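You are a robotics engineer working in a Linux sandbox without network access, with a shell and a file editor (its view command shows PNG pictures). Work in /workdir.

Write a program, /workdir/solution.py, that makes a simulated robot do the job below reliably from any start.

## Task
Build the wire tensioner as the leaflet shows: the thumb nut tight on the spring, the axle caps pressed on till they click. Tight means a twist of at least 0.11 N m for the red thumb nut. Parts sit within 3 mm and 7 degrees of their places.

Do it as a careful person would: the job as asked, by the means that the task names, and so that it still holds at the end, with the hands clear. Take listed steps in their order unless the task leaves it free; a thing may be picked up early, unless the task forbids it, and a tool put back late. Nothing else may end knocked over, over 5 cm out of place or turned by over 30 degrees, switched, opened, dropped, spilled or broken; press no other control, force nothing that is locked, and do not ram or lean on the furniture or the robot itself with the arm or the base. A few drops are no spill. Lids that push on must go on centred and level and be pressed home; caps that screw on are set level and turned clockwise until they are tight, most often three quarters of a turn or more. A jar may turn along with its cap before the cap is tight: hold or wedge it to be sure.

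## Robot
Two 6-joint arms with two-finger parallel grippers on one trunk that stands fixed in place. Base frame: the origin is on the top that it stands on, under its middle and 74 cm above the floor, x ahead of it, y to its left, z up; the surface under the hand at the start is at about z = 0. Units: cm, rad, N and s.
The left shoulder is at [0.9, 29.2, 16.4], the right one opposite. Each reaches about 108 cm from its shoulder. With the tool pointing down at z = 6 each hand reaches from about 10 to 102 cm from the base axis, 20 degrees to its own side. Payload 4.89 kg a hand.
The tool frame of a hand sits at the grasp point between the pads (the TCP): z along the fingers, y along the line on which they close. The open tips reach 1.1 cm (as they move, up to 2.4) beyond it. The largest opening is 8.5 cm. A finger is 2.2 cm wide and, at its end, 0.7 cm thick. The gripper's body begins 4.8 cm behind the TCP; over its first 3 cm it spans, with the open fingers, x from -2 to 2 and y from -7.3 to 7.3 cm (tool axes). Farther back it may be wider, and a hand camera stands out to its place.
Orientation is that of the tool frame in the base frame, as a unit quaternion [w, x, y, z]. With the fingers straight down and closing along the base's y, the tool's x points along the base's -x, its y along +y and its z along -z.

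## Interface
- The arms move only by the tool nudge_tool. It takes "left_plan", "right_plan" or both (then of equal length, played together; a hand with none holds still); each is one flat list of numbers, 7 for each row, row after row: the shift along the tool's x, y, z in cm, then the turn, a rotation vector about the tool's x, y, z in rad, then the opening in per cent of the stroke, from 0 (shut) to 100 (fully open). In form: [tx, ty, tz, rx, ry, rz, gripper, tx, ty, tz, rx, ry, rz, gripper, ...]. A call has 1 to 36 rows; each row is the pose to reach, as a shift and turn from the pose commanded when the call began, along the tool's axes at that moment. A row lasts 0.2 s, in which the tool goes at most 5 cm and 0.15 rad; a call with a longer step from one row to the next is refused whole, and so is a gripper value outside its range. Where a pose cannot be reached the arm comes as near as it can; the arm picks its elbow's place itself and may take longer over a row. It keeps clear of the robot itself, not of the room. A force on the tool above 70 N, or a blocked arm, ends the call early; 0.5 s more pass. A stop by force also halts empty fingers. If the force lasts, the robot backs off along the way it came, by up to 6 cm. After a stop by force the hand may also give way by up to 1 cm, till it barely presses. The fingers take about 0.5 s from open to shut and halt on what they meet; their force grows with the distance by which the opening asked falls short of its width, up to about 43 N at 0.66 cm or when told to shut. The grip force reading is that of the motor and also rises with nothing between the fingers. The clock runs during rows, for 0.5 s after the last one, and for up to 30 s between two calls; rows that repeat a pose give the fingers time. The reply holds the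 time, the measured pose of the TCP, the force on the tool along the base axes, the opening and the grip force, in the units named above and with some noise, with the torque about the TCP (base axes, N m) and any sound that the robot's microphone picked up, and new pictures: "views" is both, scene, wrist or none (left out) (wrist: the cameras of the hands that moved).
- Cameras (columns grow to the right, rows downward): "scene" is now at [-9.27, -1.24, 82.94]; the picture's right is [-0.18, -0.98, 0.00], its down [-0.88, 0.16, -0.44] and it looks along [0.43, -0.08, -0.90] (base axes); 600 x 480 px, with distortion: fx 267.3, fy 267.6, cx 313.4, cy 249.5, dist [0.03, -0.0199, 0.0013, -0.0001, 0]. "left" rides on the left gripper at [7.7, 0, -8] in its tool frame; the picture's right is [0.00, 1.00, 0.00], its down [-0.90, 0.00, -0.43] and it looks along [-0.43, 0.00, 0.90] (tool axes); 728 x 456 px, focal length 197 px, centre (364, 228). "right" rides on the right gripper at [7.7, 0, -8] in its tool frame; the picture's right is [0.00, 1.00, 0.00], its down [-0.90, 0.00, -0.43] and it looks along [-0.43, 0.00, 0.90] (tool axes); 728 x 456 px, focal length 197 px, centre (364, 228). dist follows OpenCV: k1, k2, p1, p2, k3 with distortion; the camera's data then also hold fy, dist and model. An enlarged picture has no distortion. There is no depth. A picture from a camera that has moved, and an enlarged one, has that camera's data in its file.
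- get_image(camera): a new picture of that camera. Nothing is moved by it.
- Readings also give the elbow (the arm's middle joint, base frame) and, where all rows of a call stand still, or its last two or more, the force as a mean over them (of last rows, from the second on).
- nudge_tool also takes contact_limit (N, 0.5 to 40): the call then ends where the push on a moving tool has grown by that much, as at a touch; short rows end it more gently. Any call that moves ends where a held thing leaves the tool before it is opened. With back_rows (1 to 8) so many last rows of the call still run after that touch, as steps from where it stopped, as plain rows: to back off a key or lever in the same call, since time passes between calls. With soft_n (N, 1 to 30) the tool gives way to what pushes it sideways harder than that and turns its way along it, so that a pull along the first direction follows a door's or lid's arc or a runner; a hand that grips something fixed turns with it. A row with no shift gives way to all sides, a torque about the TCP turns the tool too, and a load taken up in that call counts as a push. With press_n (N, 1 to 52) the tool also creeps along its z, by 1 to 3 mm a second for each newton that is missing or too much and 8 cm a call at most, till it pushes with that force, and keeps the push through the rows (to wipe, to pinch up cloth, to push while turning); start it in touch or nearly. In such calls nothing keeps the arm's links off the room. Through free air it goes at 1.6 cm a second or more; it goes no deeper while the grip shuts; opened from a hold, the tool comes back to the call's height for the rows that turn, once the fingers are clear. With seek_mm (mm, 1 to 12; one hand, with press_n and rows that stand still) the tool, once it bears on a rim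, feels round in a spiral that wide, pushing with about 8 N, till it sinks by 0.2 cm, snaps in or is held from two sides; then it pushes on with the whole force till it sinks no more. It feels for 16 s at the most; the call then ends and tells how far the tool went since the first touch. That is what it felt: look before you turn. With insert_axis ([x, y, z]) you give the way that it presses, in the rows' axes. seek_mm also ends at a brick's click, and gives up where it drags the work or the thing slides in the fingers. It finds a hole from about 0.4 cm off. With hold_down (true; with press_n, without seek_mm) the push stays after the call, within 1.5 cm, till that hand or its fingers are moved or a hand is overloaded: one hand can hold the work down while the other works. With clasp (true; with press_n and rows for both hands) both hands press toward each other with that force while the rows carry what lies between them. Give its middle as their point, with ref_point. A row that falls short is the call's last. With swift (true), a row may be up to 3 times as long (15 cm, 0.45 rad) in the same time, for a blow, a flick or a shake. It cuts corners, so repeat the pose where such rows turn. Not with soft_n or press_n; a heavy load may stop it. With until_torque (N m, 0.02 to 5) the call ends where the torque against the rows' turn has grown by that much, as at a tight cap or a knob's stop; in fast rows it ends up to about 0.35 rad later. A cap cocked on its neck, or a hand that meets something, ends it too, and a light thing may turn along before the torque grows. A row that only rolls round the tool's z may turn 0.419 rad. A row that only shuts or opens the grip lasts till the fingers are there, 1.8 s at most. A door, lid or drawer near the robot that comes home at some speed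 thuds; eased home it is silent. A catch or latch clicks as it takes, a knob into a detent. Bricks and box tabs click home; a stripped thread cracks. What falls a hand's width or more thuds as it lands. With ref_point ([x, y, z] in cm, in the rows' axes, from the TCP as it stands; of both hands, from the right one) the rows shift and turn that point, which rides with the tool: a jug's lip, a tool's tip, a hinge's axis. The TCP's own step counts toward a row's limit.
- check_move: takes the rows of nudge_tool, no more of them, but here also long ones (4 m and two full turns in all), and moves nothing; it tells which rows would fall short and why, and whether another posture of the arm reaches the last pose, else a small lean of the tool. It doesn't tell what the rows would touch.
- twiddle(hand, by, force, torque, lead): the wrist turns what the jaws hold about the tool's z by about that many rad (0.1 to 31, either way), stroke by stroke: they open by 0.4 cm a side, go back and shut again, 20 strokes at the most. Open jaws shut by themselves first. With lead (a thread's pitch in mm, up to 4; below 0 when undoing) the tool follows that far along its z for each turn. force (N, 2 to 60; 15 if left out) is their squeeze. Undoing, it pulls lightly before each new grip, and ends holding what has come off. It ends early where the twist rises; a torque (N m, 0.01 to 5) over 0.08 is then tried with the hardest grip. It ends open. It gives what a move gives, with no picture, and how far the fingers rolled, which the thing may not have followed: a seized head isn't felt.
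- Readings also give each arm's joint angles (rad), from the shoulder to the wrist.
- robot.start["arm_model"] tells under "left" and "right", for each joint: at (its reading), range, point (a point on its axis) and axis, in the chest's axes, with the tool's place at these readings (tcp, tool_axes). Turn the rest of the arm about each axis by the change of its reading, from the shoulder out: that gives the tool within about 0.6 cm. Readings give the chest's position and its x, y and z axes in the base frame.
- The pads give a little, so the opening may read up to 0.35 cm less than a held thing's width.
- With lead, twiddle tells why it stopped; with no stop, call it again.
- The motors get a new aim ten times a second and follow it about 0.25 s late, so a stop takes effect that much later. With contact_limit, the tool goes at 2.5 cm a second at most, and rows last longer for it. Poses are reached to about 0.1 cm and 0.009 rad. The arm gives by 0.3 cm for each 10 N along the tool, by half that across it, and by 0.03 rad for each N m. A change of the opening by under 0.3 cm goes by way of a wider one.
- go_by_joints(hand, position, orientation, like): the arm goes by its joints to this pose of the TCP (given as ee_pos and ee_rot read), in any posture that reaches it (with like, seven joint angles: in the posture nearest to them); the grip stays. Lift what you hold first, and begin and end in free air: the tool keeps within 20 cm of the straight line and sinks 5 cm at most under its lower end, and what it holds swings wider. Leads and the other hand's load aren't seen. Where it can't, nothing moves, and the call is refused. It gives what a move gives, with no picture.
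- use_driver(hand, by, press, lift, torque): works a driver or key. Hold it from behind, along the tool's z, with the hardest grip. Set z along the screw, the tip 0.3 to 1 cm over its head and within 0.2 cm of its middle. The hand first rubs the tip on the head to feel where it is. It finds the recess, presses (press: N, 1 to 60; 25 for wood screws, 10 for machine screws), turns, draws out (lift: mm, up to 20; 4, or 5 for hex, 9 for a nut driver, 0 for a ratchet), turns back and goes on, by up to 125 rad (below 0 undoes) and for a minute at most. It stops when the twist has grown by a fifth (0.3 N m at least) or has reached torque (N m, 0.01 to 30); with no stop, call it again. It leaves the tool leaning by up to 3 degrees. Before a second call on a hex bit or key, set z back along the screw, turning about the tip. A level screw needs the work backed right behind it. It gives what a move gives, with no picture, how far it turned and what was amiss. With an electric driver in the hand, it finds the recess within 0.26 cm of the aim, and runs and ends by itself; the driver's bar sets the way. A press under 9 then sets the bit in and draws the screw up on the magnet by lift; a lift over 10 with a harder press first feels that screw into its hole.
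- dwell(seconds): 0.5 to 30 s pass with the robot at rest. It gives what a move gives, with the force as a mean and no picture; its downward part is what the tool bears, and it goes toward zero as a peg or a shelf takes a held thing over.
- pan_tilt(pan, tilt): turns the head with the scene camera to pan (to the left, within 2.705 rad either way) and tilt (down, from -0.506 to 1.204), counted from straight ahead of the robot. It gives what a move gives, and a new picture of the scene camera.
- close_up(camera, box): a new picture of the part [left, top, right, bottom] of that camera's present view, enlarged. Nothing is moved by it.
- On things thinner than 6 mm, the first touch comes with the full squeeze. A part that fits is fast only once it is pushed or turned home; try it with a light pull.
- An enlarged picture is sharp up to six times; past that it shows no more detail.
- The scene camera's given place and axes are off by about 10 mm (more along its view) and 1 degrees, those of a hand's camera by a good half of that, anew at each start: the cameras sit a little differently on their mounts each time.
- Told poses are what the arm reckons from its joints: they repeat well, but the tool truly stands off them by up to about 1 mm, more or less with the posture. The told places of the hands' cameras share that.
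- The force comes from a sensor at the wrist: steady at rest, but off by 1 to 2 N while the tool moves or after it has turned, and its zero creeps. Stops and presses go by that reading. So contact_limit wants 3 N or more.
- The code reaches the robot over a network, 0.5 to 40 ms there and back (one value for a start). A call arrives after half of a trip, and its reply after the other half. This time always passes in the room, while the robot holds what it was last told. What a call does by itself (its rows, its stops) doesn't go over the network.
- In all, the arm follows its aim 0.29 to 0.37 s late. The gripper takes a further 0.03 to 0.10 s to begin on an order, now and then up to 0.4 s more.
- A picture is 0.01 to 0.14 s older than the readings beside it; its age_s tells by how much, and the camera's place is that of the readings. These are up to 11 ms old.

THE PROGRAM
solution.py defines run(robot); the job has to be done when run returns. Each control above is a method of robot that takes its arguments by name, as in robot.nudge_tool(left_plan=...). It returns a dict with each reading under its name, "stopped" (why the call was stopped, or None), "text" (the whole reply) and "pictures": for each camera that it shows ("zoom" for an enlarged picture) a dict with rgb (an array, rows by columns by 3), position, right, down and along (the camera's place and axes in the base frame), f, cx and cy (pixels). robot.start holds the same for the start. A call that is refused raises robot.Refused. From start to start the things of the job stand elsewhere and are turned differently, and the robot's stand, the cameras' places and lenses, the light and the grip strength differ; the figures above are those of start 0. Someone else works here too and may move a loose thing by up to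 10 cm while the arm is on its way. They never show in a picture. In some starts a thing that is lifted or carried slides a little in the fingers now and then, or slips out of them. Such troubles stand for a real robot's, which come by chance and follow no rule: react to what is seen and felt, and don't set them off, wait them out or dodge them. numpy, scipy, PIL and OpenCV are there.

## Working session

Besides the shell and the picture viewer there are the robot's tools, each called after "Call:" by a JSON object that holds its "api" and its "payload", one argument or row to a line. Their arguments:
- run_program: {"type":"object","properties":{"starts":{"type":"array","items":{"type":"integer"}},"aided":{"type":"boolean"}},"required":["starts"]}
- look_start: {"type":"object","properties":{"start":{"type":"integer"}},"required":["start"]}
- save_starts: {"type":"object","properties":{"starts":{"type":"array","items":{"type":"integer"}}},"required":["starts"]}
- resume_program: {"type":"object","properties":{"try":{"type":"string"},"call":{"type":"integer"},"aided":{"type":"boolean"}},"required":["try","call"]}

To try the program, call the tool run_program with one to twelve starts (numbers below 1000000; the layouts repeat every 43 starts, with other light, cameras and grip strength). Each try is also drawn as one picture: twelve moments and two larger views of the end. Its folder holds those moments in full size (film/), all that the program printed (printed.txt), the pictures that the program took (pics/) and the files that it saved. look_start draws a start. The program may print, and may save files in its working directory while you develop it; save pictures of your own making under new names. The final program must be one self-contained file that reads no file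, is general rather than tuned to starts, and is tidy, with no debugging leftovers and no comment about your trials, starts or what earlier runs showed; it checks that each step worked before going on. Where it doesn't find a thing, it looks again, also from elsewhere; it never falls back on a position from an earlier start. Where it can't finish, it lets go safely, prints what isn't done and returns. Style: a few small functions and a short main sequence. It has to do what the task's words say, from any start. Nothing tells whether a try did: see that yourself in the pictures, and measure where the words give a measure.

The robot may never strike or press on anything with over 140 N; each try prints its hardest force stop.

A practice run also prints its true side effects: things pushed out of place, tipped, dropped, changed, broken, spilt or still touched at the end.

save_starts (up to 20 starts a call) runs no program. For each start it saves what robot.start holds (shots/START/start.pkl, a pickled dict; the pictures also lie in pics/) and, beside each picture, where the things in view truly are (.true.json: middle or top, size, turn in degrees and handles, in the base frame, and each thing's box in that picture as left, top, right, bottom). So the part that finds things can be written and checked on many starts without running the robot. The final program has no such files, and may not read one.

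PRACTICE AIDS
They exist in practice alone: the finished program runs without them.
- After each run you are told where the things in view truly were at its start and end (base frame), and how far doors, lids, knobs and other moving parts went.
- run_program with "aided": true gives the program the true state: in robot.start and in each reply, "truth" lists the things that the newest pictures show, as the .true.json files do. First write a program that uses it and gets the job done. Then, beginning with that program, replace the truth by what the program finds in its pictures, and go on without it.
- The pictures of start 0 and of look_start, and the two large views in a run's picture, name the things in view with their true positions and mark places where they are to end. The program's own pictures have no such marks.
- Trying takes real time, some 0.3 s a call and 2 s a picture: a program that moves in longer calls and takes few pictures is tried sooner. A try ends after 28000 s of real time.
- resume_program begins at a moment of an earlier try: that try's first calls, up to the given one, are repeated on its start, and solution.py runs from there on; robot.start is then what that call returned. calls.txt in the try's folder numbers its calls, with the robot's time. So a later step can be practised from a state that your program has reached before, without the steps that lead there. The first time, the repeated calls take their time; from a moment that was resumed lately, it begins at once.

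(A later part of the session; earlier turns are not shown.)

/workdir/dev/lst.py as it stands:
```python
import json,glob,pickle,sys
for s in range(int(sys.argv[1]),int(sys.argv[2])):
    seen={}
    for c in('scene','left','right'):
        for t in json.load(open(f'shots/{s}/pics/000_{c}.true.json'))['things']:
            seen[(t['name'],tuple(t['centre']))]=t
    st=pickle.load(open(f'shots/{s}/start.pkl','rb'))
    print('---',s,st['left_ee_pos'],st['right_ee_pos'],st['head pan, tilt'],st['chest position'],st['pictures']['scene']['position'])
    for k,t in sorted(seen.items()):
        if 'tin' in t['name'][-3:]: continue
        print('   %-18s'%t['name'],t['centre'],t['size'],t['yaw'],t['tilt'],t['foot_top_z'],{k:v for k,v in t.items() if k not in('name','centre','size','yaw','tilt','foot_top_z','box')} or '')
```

View /workdir/dev/a.png

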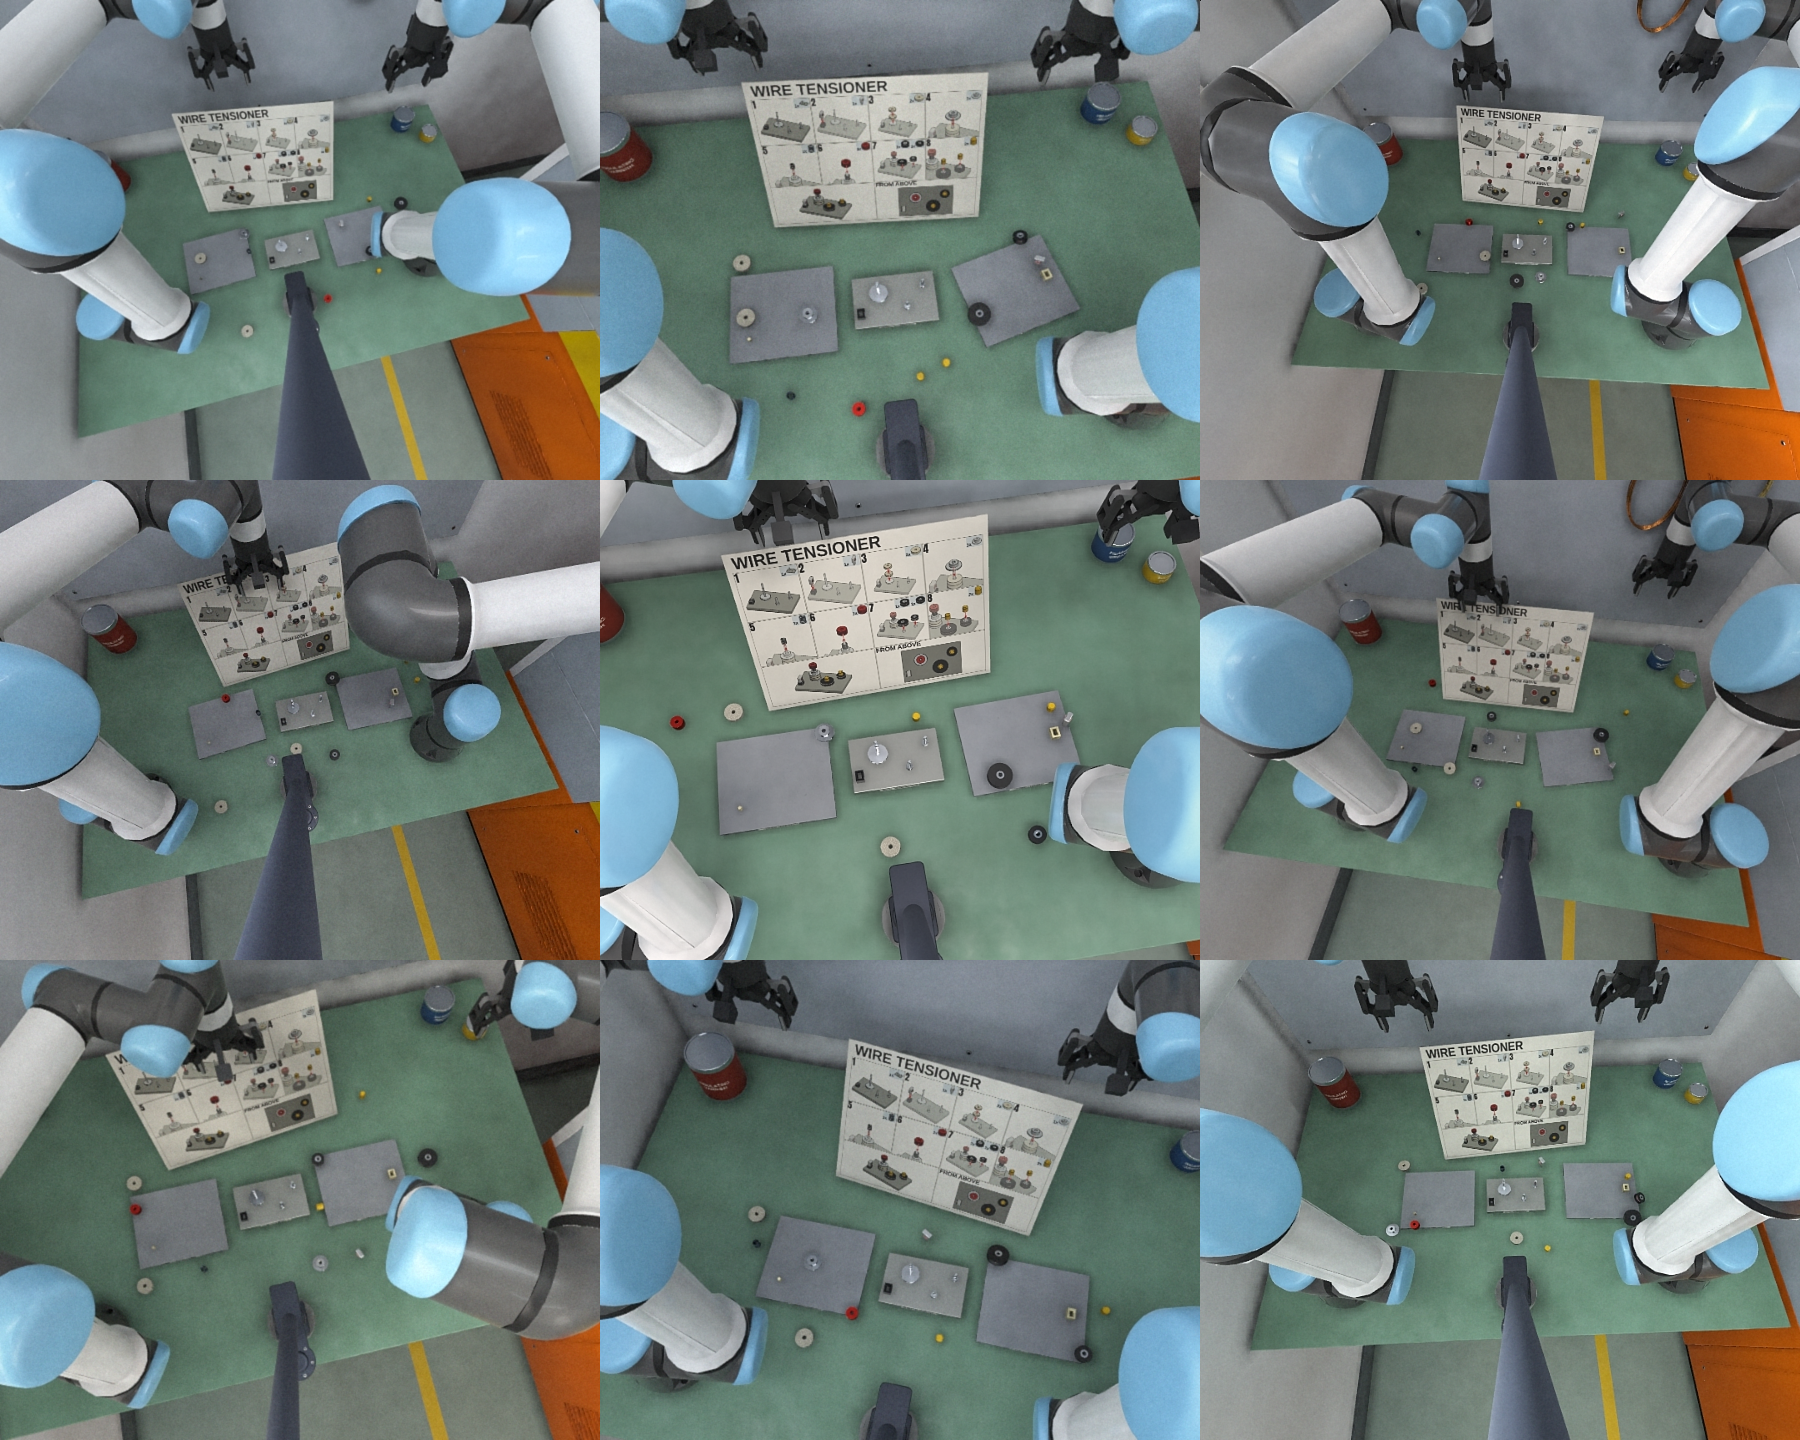

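```bash
cd /workdir; sed -i "s/st\['head pan, tilt'\]/st.get('head pan, tilt')/" dev/lst.py; python3 dev/lst.py 2 20 | sed 's/  */ /g'
```

```text
--- 2 [62.26, 22.4, 28.77] [52.42, -32.91, 31.29] None [0.0, -0.0, 16.39] [-1.800e+00 5.000e-02 9.714e+01]
 axle cap [12.1, -4.2, 0.8] [1.4, 1.4, 1.6] -123.0 0 [0.0, 1.6] 
 axle cap [14.0, -9.2, 0.8] [1.4, 1.4, 1.6] 53.0 0 [0.0, 1.6] 
 brake spring [11.5, 19.5, 0.9] [1.4, 1.4, 1.8] 93.0 0 [0.0, 1.8] 
 felt pad [26.7, 27.3, 1.3] [3.4, 3.4, 0.9] 99.0 0 [0.8, 1.7] 
 felt pad [38.2, 28.3, 0.5] [3.4, 3.4, 0.9] 59.0 0 [0.0, 0.9] 
 large wire pulley [22.2, -16.7, 1.4] [4.4, 4.4, 1.2] -3.0 0 [0.8, 2.0] 
 pressure disc [26.1, 15.7, 1.4] [3.6, 3.6, 1.2] -32.0 0 [0.8, 2.0] 
 pulley board [26.8, -24.6, 1.1] [20.0, 17.0, 2.1] -75.0 0 [0.0, 2.1] 
 red thumb nut [7.7, 7.5, 0.7] [2.4, 2.4, 1.3] -20.0 0 [0.0, 1.3] 
 small wire pulley [37.2, -27.7, 1.1] [3.0, 3.0, 1.2] 135.0 23 [-0.2, 2.5] 
 tensioner leaflet [53.8, 0.3, 13.3] [42.0, 19.3, 26.5] -93.0 0 [0.0, 26.5] 
 wire guide [31.2, -29.7, 2.6] [1.0, 2.0, 3.6] 158.0 0 [0.8, 4.4] 
--- 3 [58.72, 12.21, 30.54] [67.34, -42.7, 27.56] [0.049, 1.148] [-0.0, 0.01, 16.39] [-9.42 0.32 82.74]
 axle cap [36.0, -19.0, 1.6] [1.4, 1.4, 1.6] -169.0 0 [0.8, 2.4] 
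 axle cap [37.3, -5.3, 0.8] [1.4, 1.4, 1.6] 168.0 0 [0.0, 1.6] 
 brake board [27.0, 20.5, 0.8] [20.0, 17.0, 1.6] -90.0 0 [0.0, 1.6] 
 brake spring [31.7, 35.3, 0.9] [1.4, 1.4, 1.8] -99.0 0 [0.0, 1.8] 
 felt pad [12.8, 30.7, 0.5] [3.4, 3.4, 0.9] -158.0 0 [0.0, 0.9] 
 felt pad [24.0, 12.2, 1.3] [3.4, 3.4, 0.9] -123.0 0 [0.8, 1.7] 
 large wire pulley [16.3, 1.9, 0.6] [4.4, 4.4, 1.2] 156.0 0 [0.0, 1.2] 
 pressure disc [18.1, -5.5, 0.6] [3.6, 3.6, 1.2] 4.0 0 [0.0, 1.2] 
 red thumb nut [36.2, 18.7, 1.2] [2.4, 2.4, 1.3] 106.0 30 [-0.2, 2.5] 
 small wire pulley [35.4, -15.1, 1.4] [3.0, 3.0, 1.2] -98.0 0 [0.8, 2.0] 
 tensioner leaflet [53.0, 0.4, 13.3] [42.0, 19.3, 26.5] -95.0 0 [0.0, 26.5] 
 wire guide [40.2, -31.6, 1.8] [1.0, 2.0, 3.6] 29.0 0 [0.0, 3.6] 
--- 4 [47.47, -1.13, 24.35] [15.43, -66.93, 34.23] [-0.194, 1.25] [-0.01, -0.0, 16.39] [-10.43 -1.1 82.11]
 axle cap [24.8, -42.5, 0.8] [1.4, 1.4, 1.6] 101.0 0 [0.0, 1.6] 
 axle cap [32.0, -41.6, 0.8] [1.4, 1.4, 1.6] -125.0 0 [0.0, 1.6] 
 brake board [23.6, 17.3, 0.8] [20.0, 17.0, 1.6] -84.0 0 [0.0, 1.6] 
 brake spring [24.3, 7.5, 1.7] [1.4, 1.4, 1.8] 151.0 0 [0.8, 2.6] 
 felt pad [-0.2, 21.7, 0.5] [3.4, 3.4, 0.9] -173.0 0 [0.0, 0.9] 
 felt pad [11.3, -1.4, 0.5] [3.4, 3.4, 0.9] 175.0 0 [0.0, 0.9] 
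 large wire pulley [30.8, -16.9, 1.2] [4.4, 4.4, 1.2] -85.0 17 [-0.3, 2.7] 
 pressure disc [9.5, 6.0, 0.6] [3.6, 3.6, 1.2] 119.0 0 [0.0, 1.2] 
 pulley board [22.0, -27.5, 1.1] [20.0, 17.0, 2.1] -90.0 0 [0.0, 2.1] 
 red thumb nut [31.0, 16.4, 1.5] [2.4, 2.4, 1.3] -32.0 0 [0.8, 2.1] 
 small wire pulley [7.1, -11.9, 0.6] [3.0, 3.0, 1.2] 32.0 0 [0.0, 1.2] 
 tensioner leaflet [47.6, -3.0, 13.3] [42.0, 19.3, 26.5] -83.0 0 [0.0, 26.5] 
 tensioner plate [22.0, -6.0, 4.1] [16.0, 10.0, 8.2] -90.0 0 [0.0, 8.2] 
 wire guide [18.1, -31.6, 2.6] [1.0, 2.0, 3.6] -108.0 0 [0.8, 4.4] 
--- 5 [55.22, 9.89, 29.55] [46.64, -41.08, 30.54] None [0.0, -0.01, 16.4] [ -6.33 1.88 102.91]
 axle cap [32.6, -30.6, 1.6] [1.4, 1.4, 1.6] 168.0 0 [0.8, 2.4] 
 axle cap [34.9, -5.9, 0.8] [1.4, 1.4, 1.6] 134.0 0 [0.0, 1.6] 
 brake board [27.0, 20.5, 0.8] [20.0, 17.0, 1.6] -90.0 0 [0.0, 1.6] 
 felt pad [12.1, 2.0, 0.5] [3.4, 3.4, 0.9] -73.0 0 [0.0, 0.9] 
 felt pad [41.0, 27.1, 0.5] [3.4, 3.4, 0.9] -117.0 0 [0.0, 0.9] 
 large wire pulley [21.3, -18.7, 1.4] [4.4, 4.4, 1.2] 106.0 0 [0.8, 2.0] 
 pressure disc [34.3, 11.0, 1.4] [3.6, 3.6, 1.2] 50.0 0 [0.8, 2.0] 
 pulley board [27.4, -23.3, 1.1] [20.0, 17.0, 2.1] -88.0 0 [0.0, 2.1] 
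 red thumb nut [40.4, 37.3, 0.7] [2.4, 2.4, 1.3] 113.0 0 [0.0, 1.3] 
 small wire pulley [10.3, -23.0, 0.6] [3.0, 3.0, 1.2] -85.0 0 [0.0, 1.2] 
 tensioner leaflet [50.7, 0.1, 13.3] [42.0, 19.3, 26.5] -88.0 0 [0.0, 26.5] 
 tensioner plate [27.0, -1.0, 4.1] [16.0, 10.0, 8.2] -90.0 0 [0.0, 8.2] 
 wire guide [29.3, -32.4, 2.6] [1.0, 2.0, 3.6] 49.0 0 [0.8, 4.4] 
--- 6 [53.53, 16.78, 26.75] [67.83, -29.25, 25.89] [0.127, 1.11] [0.01, 0.02, 16.41] [-9.15 0.89 82.99]
 axle cap [10.6, 0.9, 0.8] [1.4, 1.4, 1.6] -90.0 0 [0.0, 1.6] 
 axle cap [43.7, -29.4, 0.8] [1.4, 1.4, 1.6] -108.0 0 [0.0, 1.6] 
 brake board [27.0, 30.5, 0.8] [20.0, 17.0, 1.6] -90.0 0 [0.0, 1.6] 
 brake spring [16.6, 31.4, 0.9] [1.4, 1.4, 1.8] 149.0 0 [0.0, 1.8] 
 felt pad [18.1, 21.5, 1.1] [3.4, 3.4, 0.9] -167.0 25 [-0.1, 2.4] 
 felt pad [29.1, 34.4, 1.3] [3.4, 3.4, 0.9] -9.0 0 [0.8, 1.7] 
 large wire pulley [34.3, -21.3, 1.4] [4.4, 4.4, 1.2] -152.0 0 [0.8, 2.0] 
 pressure disc [15.4, 13.0, 0.6] [3.6, 3.6, 1.2] -121.0 0 [0.0, 1.2] 
 red thumb nut [46.5, 34.0, 0.7] [2.4, 2.4, 1.3] -163.0 0 [0.0, 1.3] 
 small wire pulley [36.7, 12.6, 0.6] [3.0, 3.0, 1.2] -75.0 0 [0.0, 1.2] 
 tensioner leaflet [51.0, 8.3, 13.3] [42.0, 19.3, 26.5] -89.0 0 [0.0, 26.5] 
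 tensioner plate [27.0, 9.0, 4.1] [16.0, 10.0, 8.2] -90.0 0 [0.0, 8.2] 
 wire guide [24.1, -23.7, 2.6] [1.0, 2.0, 3.6] -123.0 0 [0.8, 4.4] 
--- 7 [47.52, 0.44, 27.98] [41.76, -50.02, 29.98] None [-0.01, -0.01, 16.39] [ -3.37 -5.6 108.5 ]
 axle cap [23.4, -11.5, 0.7] [1.4, 1.4, 1.6] 2.0 90 [-0.3, 1.7] 
 axle cap [48.1, -27.8, 0.8] [1.4, 1.4, 1.6] 8.0 0 [0.0, 1.6] 
 brake board [27.0, 20.5, 0.8] [20.0, 17.0, 1.6] -90.0 0 [0.0, 1.6] 
 brake spring [15.3, 16.6, 0.9] [1.4, 1.4, 1.8] -25.0 0 [0.0, 1.8] 
 felt pad [14.6, 29.9, 0.5] [3.4, 3.4, 0.9] 73.0 0 [0.0, 0.9] 
 felt pad [38.5, 29.0, 0.5] [3.4, 3.4, 0.9] 4.0 0 [0.0, 0.9] 
 large wire pulley [29.2, -38.6, 0.6] [4.4, 4.4, 1.2] 124.0 0 [0.0, 1.2] 
 pressure disc [10.9, -8.8, 0.6] [3.6, 3.6, 1.2] -128.0 0 [0.0, 1.2] 
 pulley board [27.0, -22.5, 1.1] [20.0, 17.0, 2.1] -90.0 0 [0.0, 2.1] 
 red thumb nut [32.0, 29.3, 1.5] [2.4, 2.4, 1.3] -57.0 0 [0.8, 2.1] 
 small wire pulley [34.3, -13.6, 1.4] [3.0, 3.0, 1.2] 109.0 0 [0.8, 2.0] 
 tensioner leaflet [51.9, 1.1, 13.3] [42.0, 19.3, 26.5] -83.0 0 [0.0, 26.5] 
 tensioner plate [27.0, -1.0, 4.1] [16.0, 10.0, 8.2] -90.0 0 [0.0, 8.2] 
 wire guide [10.7, -17.5, 1.8] [1.0, 2.0, 3.6] -68.0 0 [0.0, 3.6] 
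--- 8 [59.51, 34.81, 30.4] [58.0, -22.69, 31.03] None [-0.01, -0.01, 16.4] [ 0.88 -3.34 102.52]
 axle cap [17.7, -5.7, 0.8] [1.4, 1.4, 1.6] -45.0 0 [0.0, 1.6] 
 axle cap [29.2, -35.9, 0.8] [1.4, 1.4, 1.6] 106.0 0 [0.0, 1.6] 
 brake spring [28.7, 33.3, 0.9] [1.4, 1.4, 1.8] -26.0 0 [0.0, 1.8] 
 felt pad [12.8, 19.1, 0.5] [3.4, 3.4, 0.9] -12.0 0 [0.0, 0.9] 
 felt pad [34.8, 35.3, 0.5] [3.4, 3.4, 0.9] 2.0 0 [0.0, 0.9] 
 large wire pulley [35.8, -14.2, 1.3] [4.4, 4.4, 1.2] -45.0 21 [-0.3, 3.0] 
 pressure disc [27.3, 21.4, 1.4] [3.6, 3.6, 1.2] 36.0 0 [0.8, 2.0] 
 pulley board [27.0, -22.5, 1.1] [20.0, 17.0, 2.1] -90.0 0 [0.0, 2.1] 
 red thumb nut [18.8, 11.3, 1.5] [2.4, 2.4, 1.3] 36.0 0 [0.8, 2.1] 
 small wire pulley [20.1, -32.2, 1.4] [3.0, 3.0, 1.2] 106.0 0 [0.8, 2.0] 
 tensioner leaflet [53.5, -0.3, 13.3] [42.0, 19.3, 26.5] -97.0 0 [0.0, 26.5] 
 wire guide [36.7, 0.4, 1.8] [1.0, 2.0, 3.6] 148.0 0 [0.0, 3.6] 
--- 9 [52.16, 20.64, 34.35] [55.09, -25.55, 32.08] [-0.035, 1.201] [0.01, -0.01, 16.39] [-9.87 -0.21 82.42]
 axle cap [11.3, -8.8, 0.8] [1.4, 1.4, 1.6] -110.0 0 [0.0, 1.6] 
 axle cap [31.0, -32.9, 1.6] [1.4, 1.4, 1.6] 11.0 0 [0.8, 2.4] 
 brake board [27.0, 20.5, 0.8] [20.0, 17.0, 1.6] -90.0 0 [0.0, 1.6] 
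 brake spring [35.6, 2.4, 0.9] [1.4, 1.4, 1.8] -79.0 0 [0.0, 1.8] 
 felt pad [14.6, -0.8, 0.5] [3.4, 3.4, 0.9] -119.0 0 [0.0, 0.9] 
 felt pad [37.9, 31.1, 0.5] [3.4, 3.4, 0.9] -89.0 0 [0.0, 0.9] 
 large wire pulley [18.7, -32.2, 1.4] [4.4, 4.4, 1.2] -99.0 21 [-0.1, 2.8] 
 pressure disc [18.5, 32.6, 0.6] [3.6, 3.6, 1.2] 62.0 0 [0.0, 1.2] 
 pulley board [27.7, -25.0, 1.1] [20.0, 17.0, 2.1] -92.0 0 [0.0, 2.1] 
 red thumb nut [19.1, 26.3, 1.5] [2.4, 2.4, 1.3] -60.0 0 [0.8, 2.1] 
 small wire pulley [24.4, -35.2, 1.3] [3.0, 3.0, 1.2] 159.0 32 [-0.2, 2.8] 
 tensioner leaflet [50.8, -0.9, 13.3] [42.0, 19.3, 26.5] -85.0 0 [0.0, 26.5] 
 wire guide [36.4, -8.9, 1.8] [1.0, 2.0, 3.6] -58.0 0 [0.0, 3.6] 
--- 10 [60.66, 22.57, 25.25] [61.63, -36.91, 27.49] [-0.105, 1.108] [0.01, 0.01, 16.39] [-9.12 -0.72 83.01]
 felt pad [11.0, 17.6, 1.3] [3.4, 3.4, 0.9] -1.0 0 [0.8, 1.7] 
 large wire pulley [24.7, -27.7, 1.4] [4.4, 4.4, 1.2] 106.0 21 [-0.2, 2.9] 
 pressure disc [27.1, 30.5, 1.4] [3.6, 3.6, 1.2] -45.0 0 [0.8, 2.0] 
 red thumb nut [37.3, 36.3, 0.7] [2.4, 2.4, 1.3] -21.0 0 [0.0, 1.3] 
 small wire pulley [5.5, -17.8, 0.6] [3.0, 3.0, 1.2] 146.0 0 [0.0, 1.2] 
 tensioner leaflet [45.7, 6.6, 13.3] [42.0, 19.3, 26.5] -91.0 0 [0.0, 26.5] 
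--- 11 [60.73, 27.42, 27.49] [52.04, -21.03, 27.09] None [0.0, 0.01, 16.4] [ -7.65 0.67 100.32]
 axle cap [25.8, -29.4, 0.8] [1.4, 1.4, 1.6] 175.0 0 [0.0, 1.6] 
 axle cap [36.3, -13.7, 1.6] [1.4, 1.4, 1.6] 137.0 0 [0.8, 2.4] 
 brake board [27.0, 25.5, 0.8] [20.0, 17.0, 1.6] -90.0 0 [0.0, 1.6] 
 brake spring [17.6, 3.0, 0.9] [1.4, 1.4, 1.8] 68.0 0 [0.0, 1.8] 
 felt pad [26.9, 35.9, 1.1] [3.4, 3.4, 0.9] 101.0 25 [-0.1, 2.4] 
 felt pad [35.1, 24.3, 1.3] [3.4, 3.4, 0.9] 111.0 0 [0.8, 1.7] 
 large wire pulley [23.6, -22.9, 1.4] [4.4, 4.4, 1.2] -102.0 0 [0.8, 2.0] 
 pressure disc [13.5, 15.9, 0.6] [3.6, 3.6, 1.2] 73.0 0 [0.0, 1.2] 
 pulley board [29.1, -16.0, 1.1] [20.0, 17.0, 2.1] -91.0 0 [0.0, 2.1] 
 red thumb nut [37.0, 9.8, 0.7] [2.4, 2.4, 1.3] -2.0 0 [0.0, 1.3] 
 small wire pulley [2.5, -15.7, 0.6] [3.0, 3.0, 1.2] 11.0 0 [0.0, 1.2] 
 tensioner leaflet [52.5, 3.1, 13.3] [42.0, 19.3, 26.5] -89.0 0 [0.0, 26.5] 
 wire guide [34.2, -30.3, 0.5] [1.0, 2.0, 3.6] -108.0 90 [0.0, 1.0] 
--- 12 [51.49, 22.22, 27.11] [51.56, -22.1, 29.86] None [0.02, -0.01, 16.38] [ -5.8 -11.28 101.08]
 axle cap [32.5, -24.9, 1.6] [1.4, 1.4, 1.6] 56.0 0 [0.8, 2.4] 
 axle cap [34.0, -29.6, 1.6] [1.4, 1.4, 1.6] 177.0 0 [0.8, 2.4] 
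 brake board [27.0, 20.5, 0.8] [20.0, 17.0, 1.6] -90.0 0 [0.0, 1.6] 
 brake spring [35.1, 0.9, 0.9] [1.4, 1.4, 1.8] -42.0 0 [0.0, 1.8] 
 felt pad [17.0, 0.6, 0.5] [3.4, 3.4, 0.9] -85.0 0 [0.0, 0.9] 
 felt pad [21.7, 37.5, 0.5] [3.4, 3.4, 0.9] -163.0 0 [0.0, 0.9] 
 large wire pulley [41.2, -28.9, 0.6] [4.4, 4.4, 1.2] -75.0 0 [0.0, 1.2] 
 pressure disc [15.6, 22.1, 0.6] [3.6, 3.6, 1.2] -176.0 0 [0.0, 1.2] 
 pulley board [27.0, -22.5, 1.1] [20.0, 17.0, 2.1] -90.0 0 [0.0, 2.1] 
 red thumb nut [46.2, 25.2, 0.7] [2.4, 2.4, 1.3] -159.0 0 [0.0, 1.3] 
 small wire pulley [9.7, -14.1, 0.6] [3.0, 3.0, 1.2] 71.0 0 [0.0, 1.2] 
 tensioner leaflet [51.6, -1.1, 13.3] [42.0, 19.3, 26.5] -80.0 0 [0.0, 26.5] 
 tensioner plate [27.0, -1.0, 4.1] [16.0, 10.0, 8.2] -90.0 0 [0.0, 8.2] 
 wire guide [30.9, -14.9, 2.6] [1.0, 2.0, 3.6] -33.0 0 [0.8, 4.4] 
--- 13 [53.25, 17.55, 33.08] [55.0, -38.03, 28.37] None [-0.01, 0.0, 16.38] [-10. 8.76 105.32]
 axle cap [28.4, -34.0, 1.6] [1.4, 1.4, 1.6] 77.0 0 [0.8, 2.4] 
 brake spring [12.4, 6.7, 1.7] [1.4, 1.4, 1.8] 111.0 0 [0.8, 2.6] 
 felt pad [20.9, 14.4, 1.3] [3.4, 3.4, 0.9] 44.0 0 [0.8, 1.7] 
 felt pad [38.4, 28.2, 0.5] [3.4, 3.4, 0.9] -158.0 0 [0.0, 0.9] 
 large wire pulley [31.8, -40.1, 0.6] [4.4, 4.4, 1.2] -110.0 0 [0.0, 1.2] 
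 pulley board [22.0, -27.5, 1.1] [20.0, 17.0, 2.1] -90.0 0 [0.0, 2.1] 
 red thumb nut [11.5, -9.2, 0.7] [2.4, 2.4, 1.3] -18.0 0 [0.0, 1.3] 
 small wire pulley [20.7, -26.9, 1.4] [3.0, 3.0, 1.2] 131.0 0 [0.8, 2.0] 
 tensioner leaflet [46.0, -6.1, 13.3] [42.0, 19.3, 26.5] -86.0 0 [0.0, 26.5] 
 wire guide [31.7, -1.6, 1.8] [1.0, 2.0, 3.6] -35.0 0 [0.0, 3.6] 
--- 14 [52.49, 39.2, 25.01] [55.87, -4.2, 32.62] None [-0.0, -0.01, 16.41] [ 1.64 -5.84 104.84]
 axle cap [12.1, -28.1, 0.8] [1.4, 1.4, 1.6] -158.0 0 [0.0, 1.6] 
 axle cap [18.6, 9.9, 0.8] [1.4, 1.4, 1.6] -172.0 0 [0.0, 1.6] 
 brake board [27.5, 30.0, 0.8] [20.0, 17.0, 1.6] -92.0 0 [0.0, 1.6] 
 brake spring [12.0, 15.5, 0.9] [1.4, 1.4, 1.8] -23.0 0 [0.0, 1.8] 
 felt pad [23.1, 25.0, 1.3] [3.4, 3.4, 0.9] 122.0 0 [0.8, 1.7] 
 felt pad [42.8, 41.0, 0.5] [3.4, 3.4, 0.9] -160.0 0 [0.0, 0.9] 
 large wire pulley [31.4, -17.1, 1.4] [4.4, 4.4, 1.2] -45.0 0 [0.8, 2.0] 
 pressure disc [5.1, 29.0, 0.6] [3.6, 3.6, 1.2] 128.0 0 [0.0, 1.2] 
 pulley board [26.4, -12.3, 1.1] [20.0, 17.0, 2.1] -88.0 0 [0.0, 2.1] 
 red thumb nut [23.7, 46.7, 0.7] [2.4, 2.4, 1.3] -8.0 0 [0.0, 1.3] 
 small wire pulley [24.7, -2.5, 1.4] [3.0, 3.0, 1.2] 100.0 0 [0.8, 2.0] 
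 tensioner leaflet [53.2, 9.9, 13.3] [42.0, 19.3, 26.5] -90.0 0 [0.0, 26.5] 
 tensioner plate [27.0, 9.0, 4.1] [16.0, 10.0, 8.2] -90.0 0 [0.0, 8.2] 
 wire guide [38.8, -9.8, 1.8] [1.0, 2.0, 3.6] 159.0 0 [0.0, 3.6] 
--- 15 [55.29, 9.14, 29.3] [58.61, -41.93, 28.88] [0.098, 1.147] [-0.01, -0.0, 16.39] [-9.42 0.64 82.75]
 axle cap [34.6, -24.5, 1.6] [1.4, 1.4, 1.6] 64.0 0 [0.8, 2.4] 
 brake board [27.0, 25.5, 0.8] [20.0, 17.0, 1.6] -90.0 0 [0.0, 1.6] 
 brake spring [43.8, 32.6, 0.9] [1.4, 1.4, 1.8] -140.0 0 [0.0, 1.8] 
 felt pad [13.1, 7.7, 0.5] [3.4, 3.4, 0.9] -164.0 0 [0.0, 0.9] 
 felt pad [21.8, 35.9, 1.1] [3.4, 3.4, 0.9] -141.0 25 [-0.3, 2.5] 
 large wire pulley [16.0, -24.6, 1.1] [4.4, 4.4, 1.2] -31.0 13 [-0.2, 2.4] 
 pressure disc [9.2, 23.1, 0.6] [3.6, 3.6, 1.2] 171.0 0 [0.0, 1.2] 
 red thumb nut [15.5, 33.9, 0.7] [2.4, 2.4, 1.3] 35.0 0 [0.0, 1.3] 
 small wire pulley [16.1, 1.9, 0.6] [3.0, 3.0, 1.2] -68.0 0 [0.0, 1.2] 
 tensioner leaflet [51.7, 1.6, 13.3] [42.0, 19.3, 26.5] -95.0 0 [0.0, 26.5] 
 tensioner plate [27.0, 4.0, 4.1] [16.0, 10.0, 8.2] -90.0 0 [0.0, 8.2] 
--- 16 [51.58, 49.12, 34.28] [55.08, -10.63, 29.95] [0.155, 1.196] [0.01, -0.0, 16.39] [-9.9 0.96 82.44]
 axle cap [30.0, -12.8, 1.6] [1.4, 1.4, 1.6] 58.0 0 [0.8, 2.4] 
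 felt pad [9.4, 24.3, 0.5] [3.4, 3.4, 0.9] -92.0 0 [0.0, 0.9] 
 felt pad [10.8, 17.0, 0.5] [3.4, 3.4, 0.9] 39.0 0 [0.0, 0.9] 
 large wire pulley [10.8, 4.0, 0.6] [4.4, 4.4, 1.2] 81.0 0 [0.0, 1.2] 
 pulley board [28.6, -12.7, 1.1] [20.0, 17.0, 2.1] -93.0 0 [0.0, 2.1] 
 red thumb nut [19.2, 19.8, 1.2] [2.4, 2.4, 1.3] 29.0 30 [-0.2, 2.6] 
 small wire pulley [19.6, -9.7, 1.2] [3.0, 3.0, 1.2] -80.0 24 [-0.1, 2.5] 
 tensioner leaflet [51.0, 9.0, 13.3] [42.0, 19.3, 26.5] -86.0 0 [0.0, 26.5] 
 tensioner plate [27.0, 9.0, 4.1] [16.0, 10.0, 8.2] -90.0 0 [0.0, 8.2] 
 wire guide [16.2, -26.1, 1.8] [1.0, 2.0, 3.6] 49.0 0 [0.0, 3.6] 
--- 17 [52.04, 35.16, 24.98] [53.75, -16.06, 34.57] [-0.003, 1.155] [-0.01, -0.01, 16.41] [-9.480e+00 -2.000e-02 8.269e+01]
 axle cap [9.2, 6.1, 0.8] [1.4, 1.4, 1.6] 77.0 0 [0.0, 1.6] 
 axle cap [21.7, -4.3, 1.6] [1.4, 1.4, 1.6] 96.0 0 [0.8, 2.4] 
 brake board [27.0, 30.5, 0.8] [20.0, 17.0, 1.6] -90.0 0 [0.0, 1.6] 
 brake spring [38.8, 10.3, 0.9] [1.4, 1.4, 1.8] 127.0 0 [0.0, 1.8] 
 felt pad [25.0, 25.1, 1.3] [3.4, 3.4, 0.9] -93.0 0 [0.8, 1.7] 
 felt pad [43.9, 41.5, 0.5] [3.4, 3.4, 0.9] 31.0 0 [0.0, 0.9] 
 large wire pulley [34.4, -9.8, 1.3] [4.4, 4.4, 1.2] 144.0 20 [-0.3, 2.9] 
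 pressure disc [19.5, 20.2, 1.3] [3.6, 3.6, 1.2] 109.0 26 [-0.2, 2.9] 
 pulley board [25.5, -11.8, 1.1] [20.0, 17.0, 2.1] -92.0 0 [0.0, 2.1] 
 red thumb nut [17.6, 3.8, 0.7] [2.4, 2.4, 1.3] -105.0 0 [0.0, 1.3] 
 small wire pulley [32.1, -22.6, 1.2] [3.0, 3.0, 1.2] 136.0 25 [-0.3, 2.6] 
 tensioner leaflet [53.6, 7.0, 13.3] [42.0, 19.3, 26.5] -94.0 0 [0.0, 26.5] 
 tensioner plate [27.0, 9.0, 4.1] [16.0, 10.0, 8.2] -90.0 0 [0.0, 8.2] 
 wire guide [25.2, -25.8, 1.8] [1.0, 2.0, 3.6] 7.0 0 [0.0, 3.6] 
--- 18 [54.44, 13.62, 33.3] [52.35, -38.08, 32.75] [-0.075, 1.175] [0.0, -0.0, 16.39] [-9.65 -0.47 82.57]
 axle cap [26.3, -43.3, 0.8] [1.4, 1.4, 1.6] 24.0 0 [0.0, 1.6] 
 axle cap [36.4, -32.5, 0.8] [1.4, 1.4, 1.6] -124.0 0 [0.0, 1.6] 
 brake board [27.5, 14.1, 0.8] [20.0, 17.0, 1.6] -86.0 0 [0.0, 1.6] 
 brake spring [46.2, 19.1, 0.9] [1.4, 1.4, 1.8] -10.0 0 [0.0, 1.8] 
 felt pad [9.0, 7.3, 0.5] [3.4, 3.4, 0.9] 90.0 0 [0.0, 0.9] 
 felt pad [41.4, 23.4, 0.5] [3.4, 3.4, 0.9] 9.0 0 [0.0, 0.9] 
 large wire pulley [25.4, -20.8, 1.4] [4.4, 4.4, 1.2] -36.0 0 [0.8, 2.0] 
 pressure disc [23.0, 32.8, 0.6] [3.6, 3.6, 1.2] -6.0 0 [0.0, 1.2] 
 pulley board [24.7, -29.5, 1.1] [20.0, 17.0, 2.1] -90.0 0 [0.0, 2.1] 
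 red thumb nut [10.9, -2.9, 0.7] [2.4, 2.4, 1.3] -44.0 0 [0.0, 1.3] 
 small wire pulley [9.8, -10.8, 0.6] [3.0, 3.0, 1.2] 54.0 0 [0.0, 1.2] 
 tensioner leaflet [51.6, -6.6, 13.3] [42.0, 19.3, 26.5] -97.0 0 [0.0, 26.5] 
 wire guide [35.1, -9.5, 1.8] [1.0, 2.0, 3.6] -43.0 0 [0.0, 3.6] 
--- 19 [64.96, 6.25, 26.42] [53.07, -40.18, 29.67] None [0.0, 0.01, 16.39] [-15.76 -1.69 135.49]
 axle cap [21.4, -25.0, 1.6] [1.4, 1.4, 1.6] 61.0 0 [0.8, 2.4] 
 axle cap [25.5, -32.5, 0.7] [1.4, 1.4, 1.6] -174.0 90 [-0.3, 1.7] 
 felt pad [12.7, 6.1, 0.5] [3.4, 3.4, 0.9] -40.0 0 [0.0, 0.9] 
 felt pad [26.6, 25.0, 1.3] [3.4, 3.4, 0.9] -13.0 0 [0.8, 1.7] 
 large wire pulley [13.9, -8.2, 0.6] [4.4, 4.4, 1.2] 139.0 0 [0.0, 1.2] 
 pressure disc [25.9, 18.3, 1.4] [3.6, 3.6, 1.2] -169.0 0 [0.8, 2.0] 
 pulley board [28.4, -21.6, 1.1] [20.0, 17.0, 2.1] -93.0 0 [0.0, 2.1] 
 red thumb nut [12.3, 22.4, 0.7] [2.4, 2.4, 1.3] 86.0 0 [0.0, 1.3] 
 small wire pulley [32.5, -19.7, 1.4] [3.0, 3.0, 1.2] 137.0 0 [0.8, 2.0] 
 tensioner leaflet [51.8, -2.1, 13.3] [42.0, 19.3, 26.5] -97.0 0 [0.0, 26.5] 
 wire guide [27.8, -20.6, 2.6] [1.0, 2.0, 3.6] 93.0 0 [0.8, 4.4] 
```

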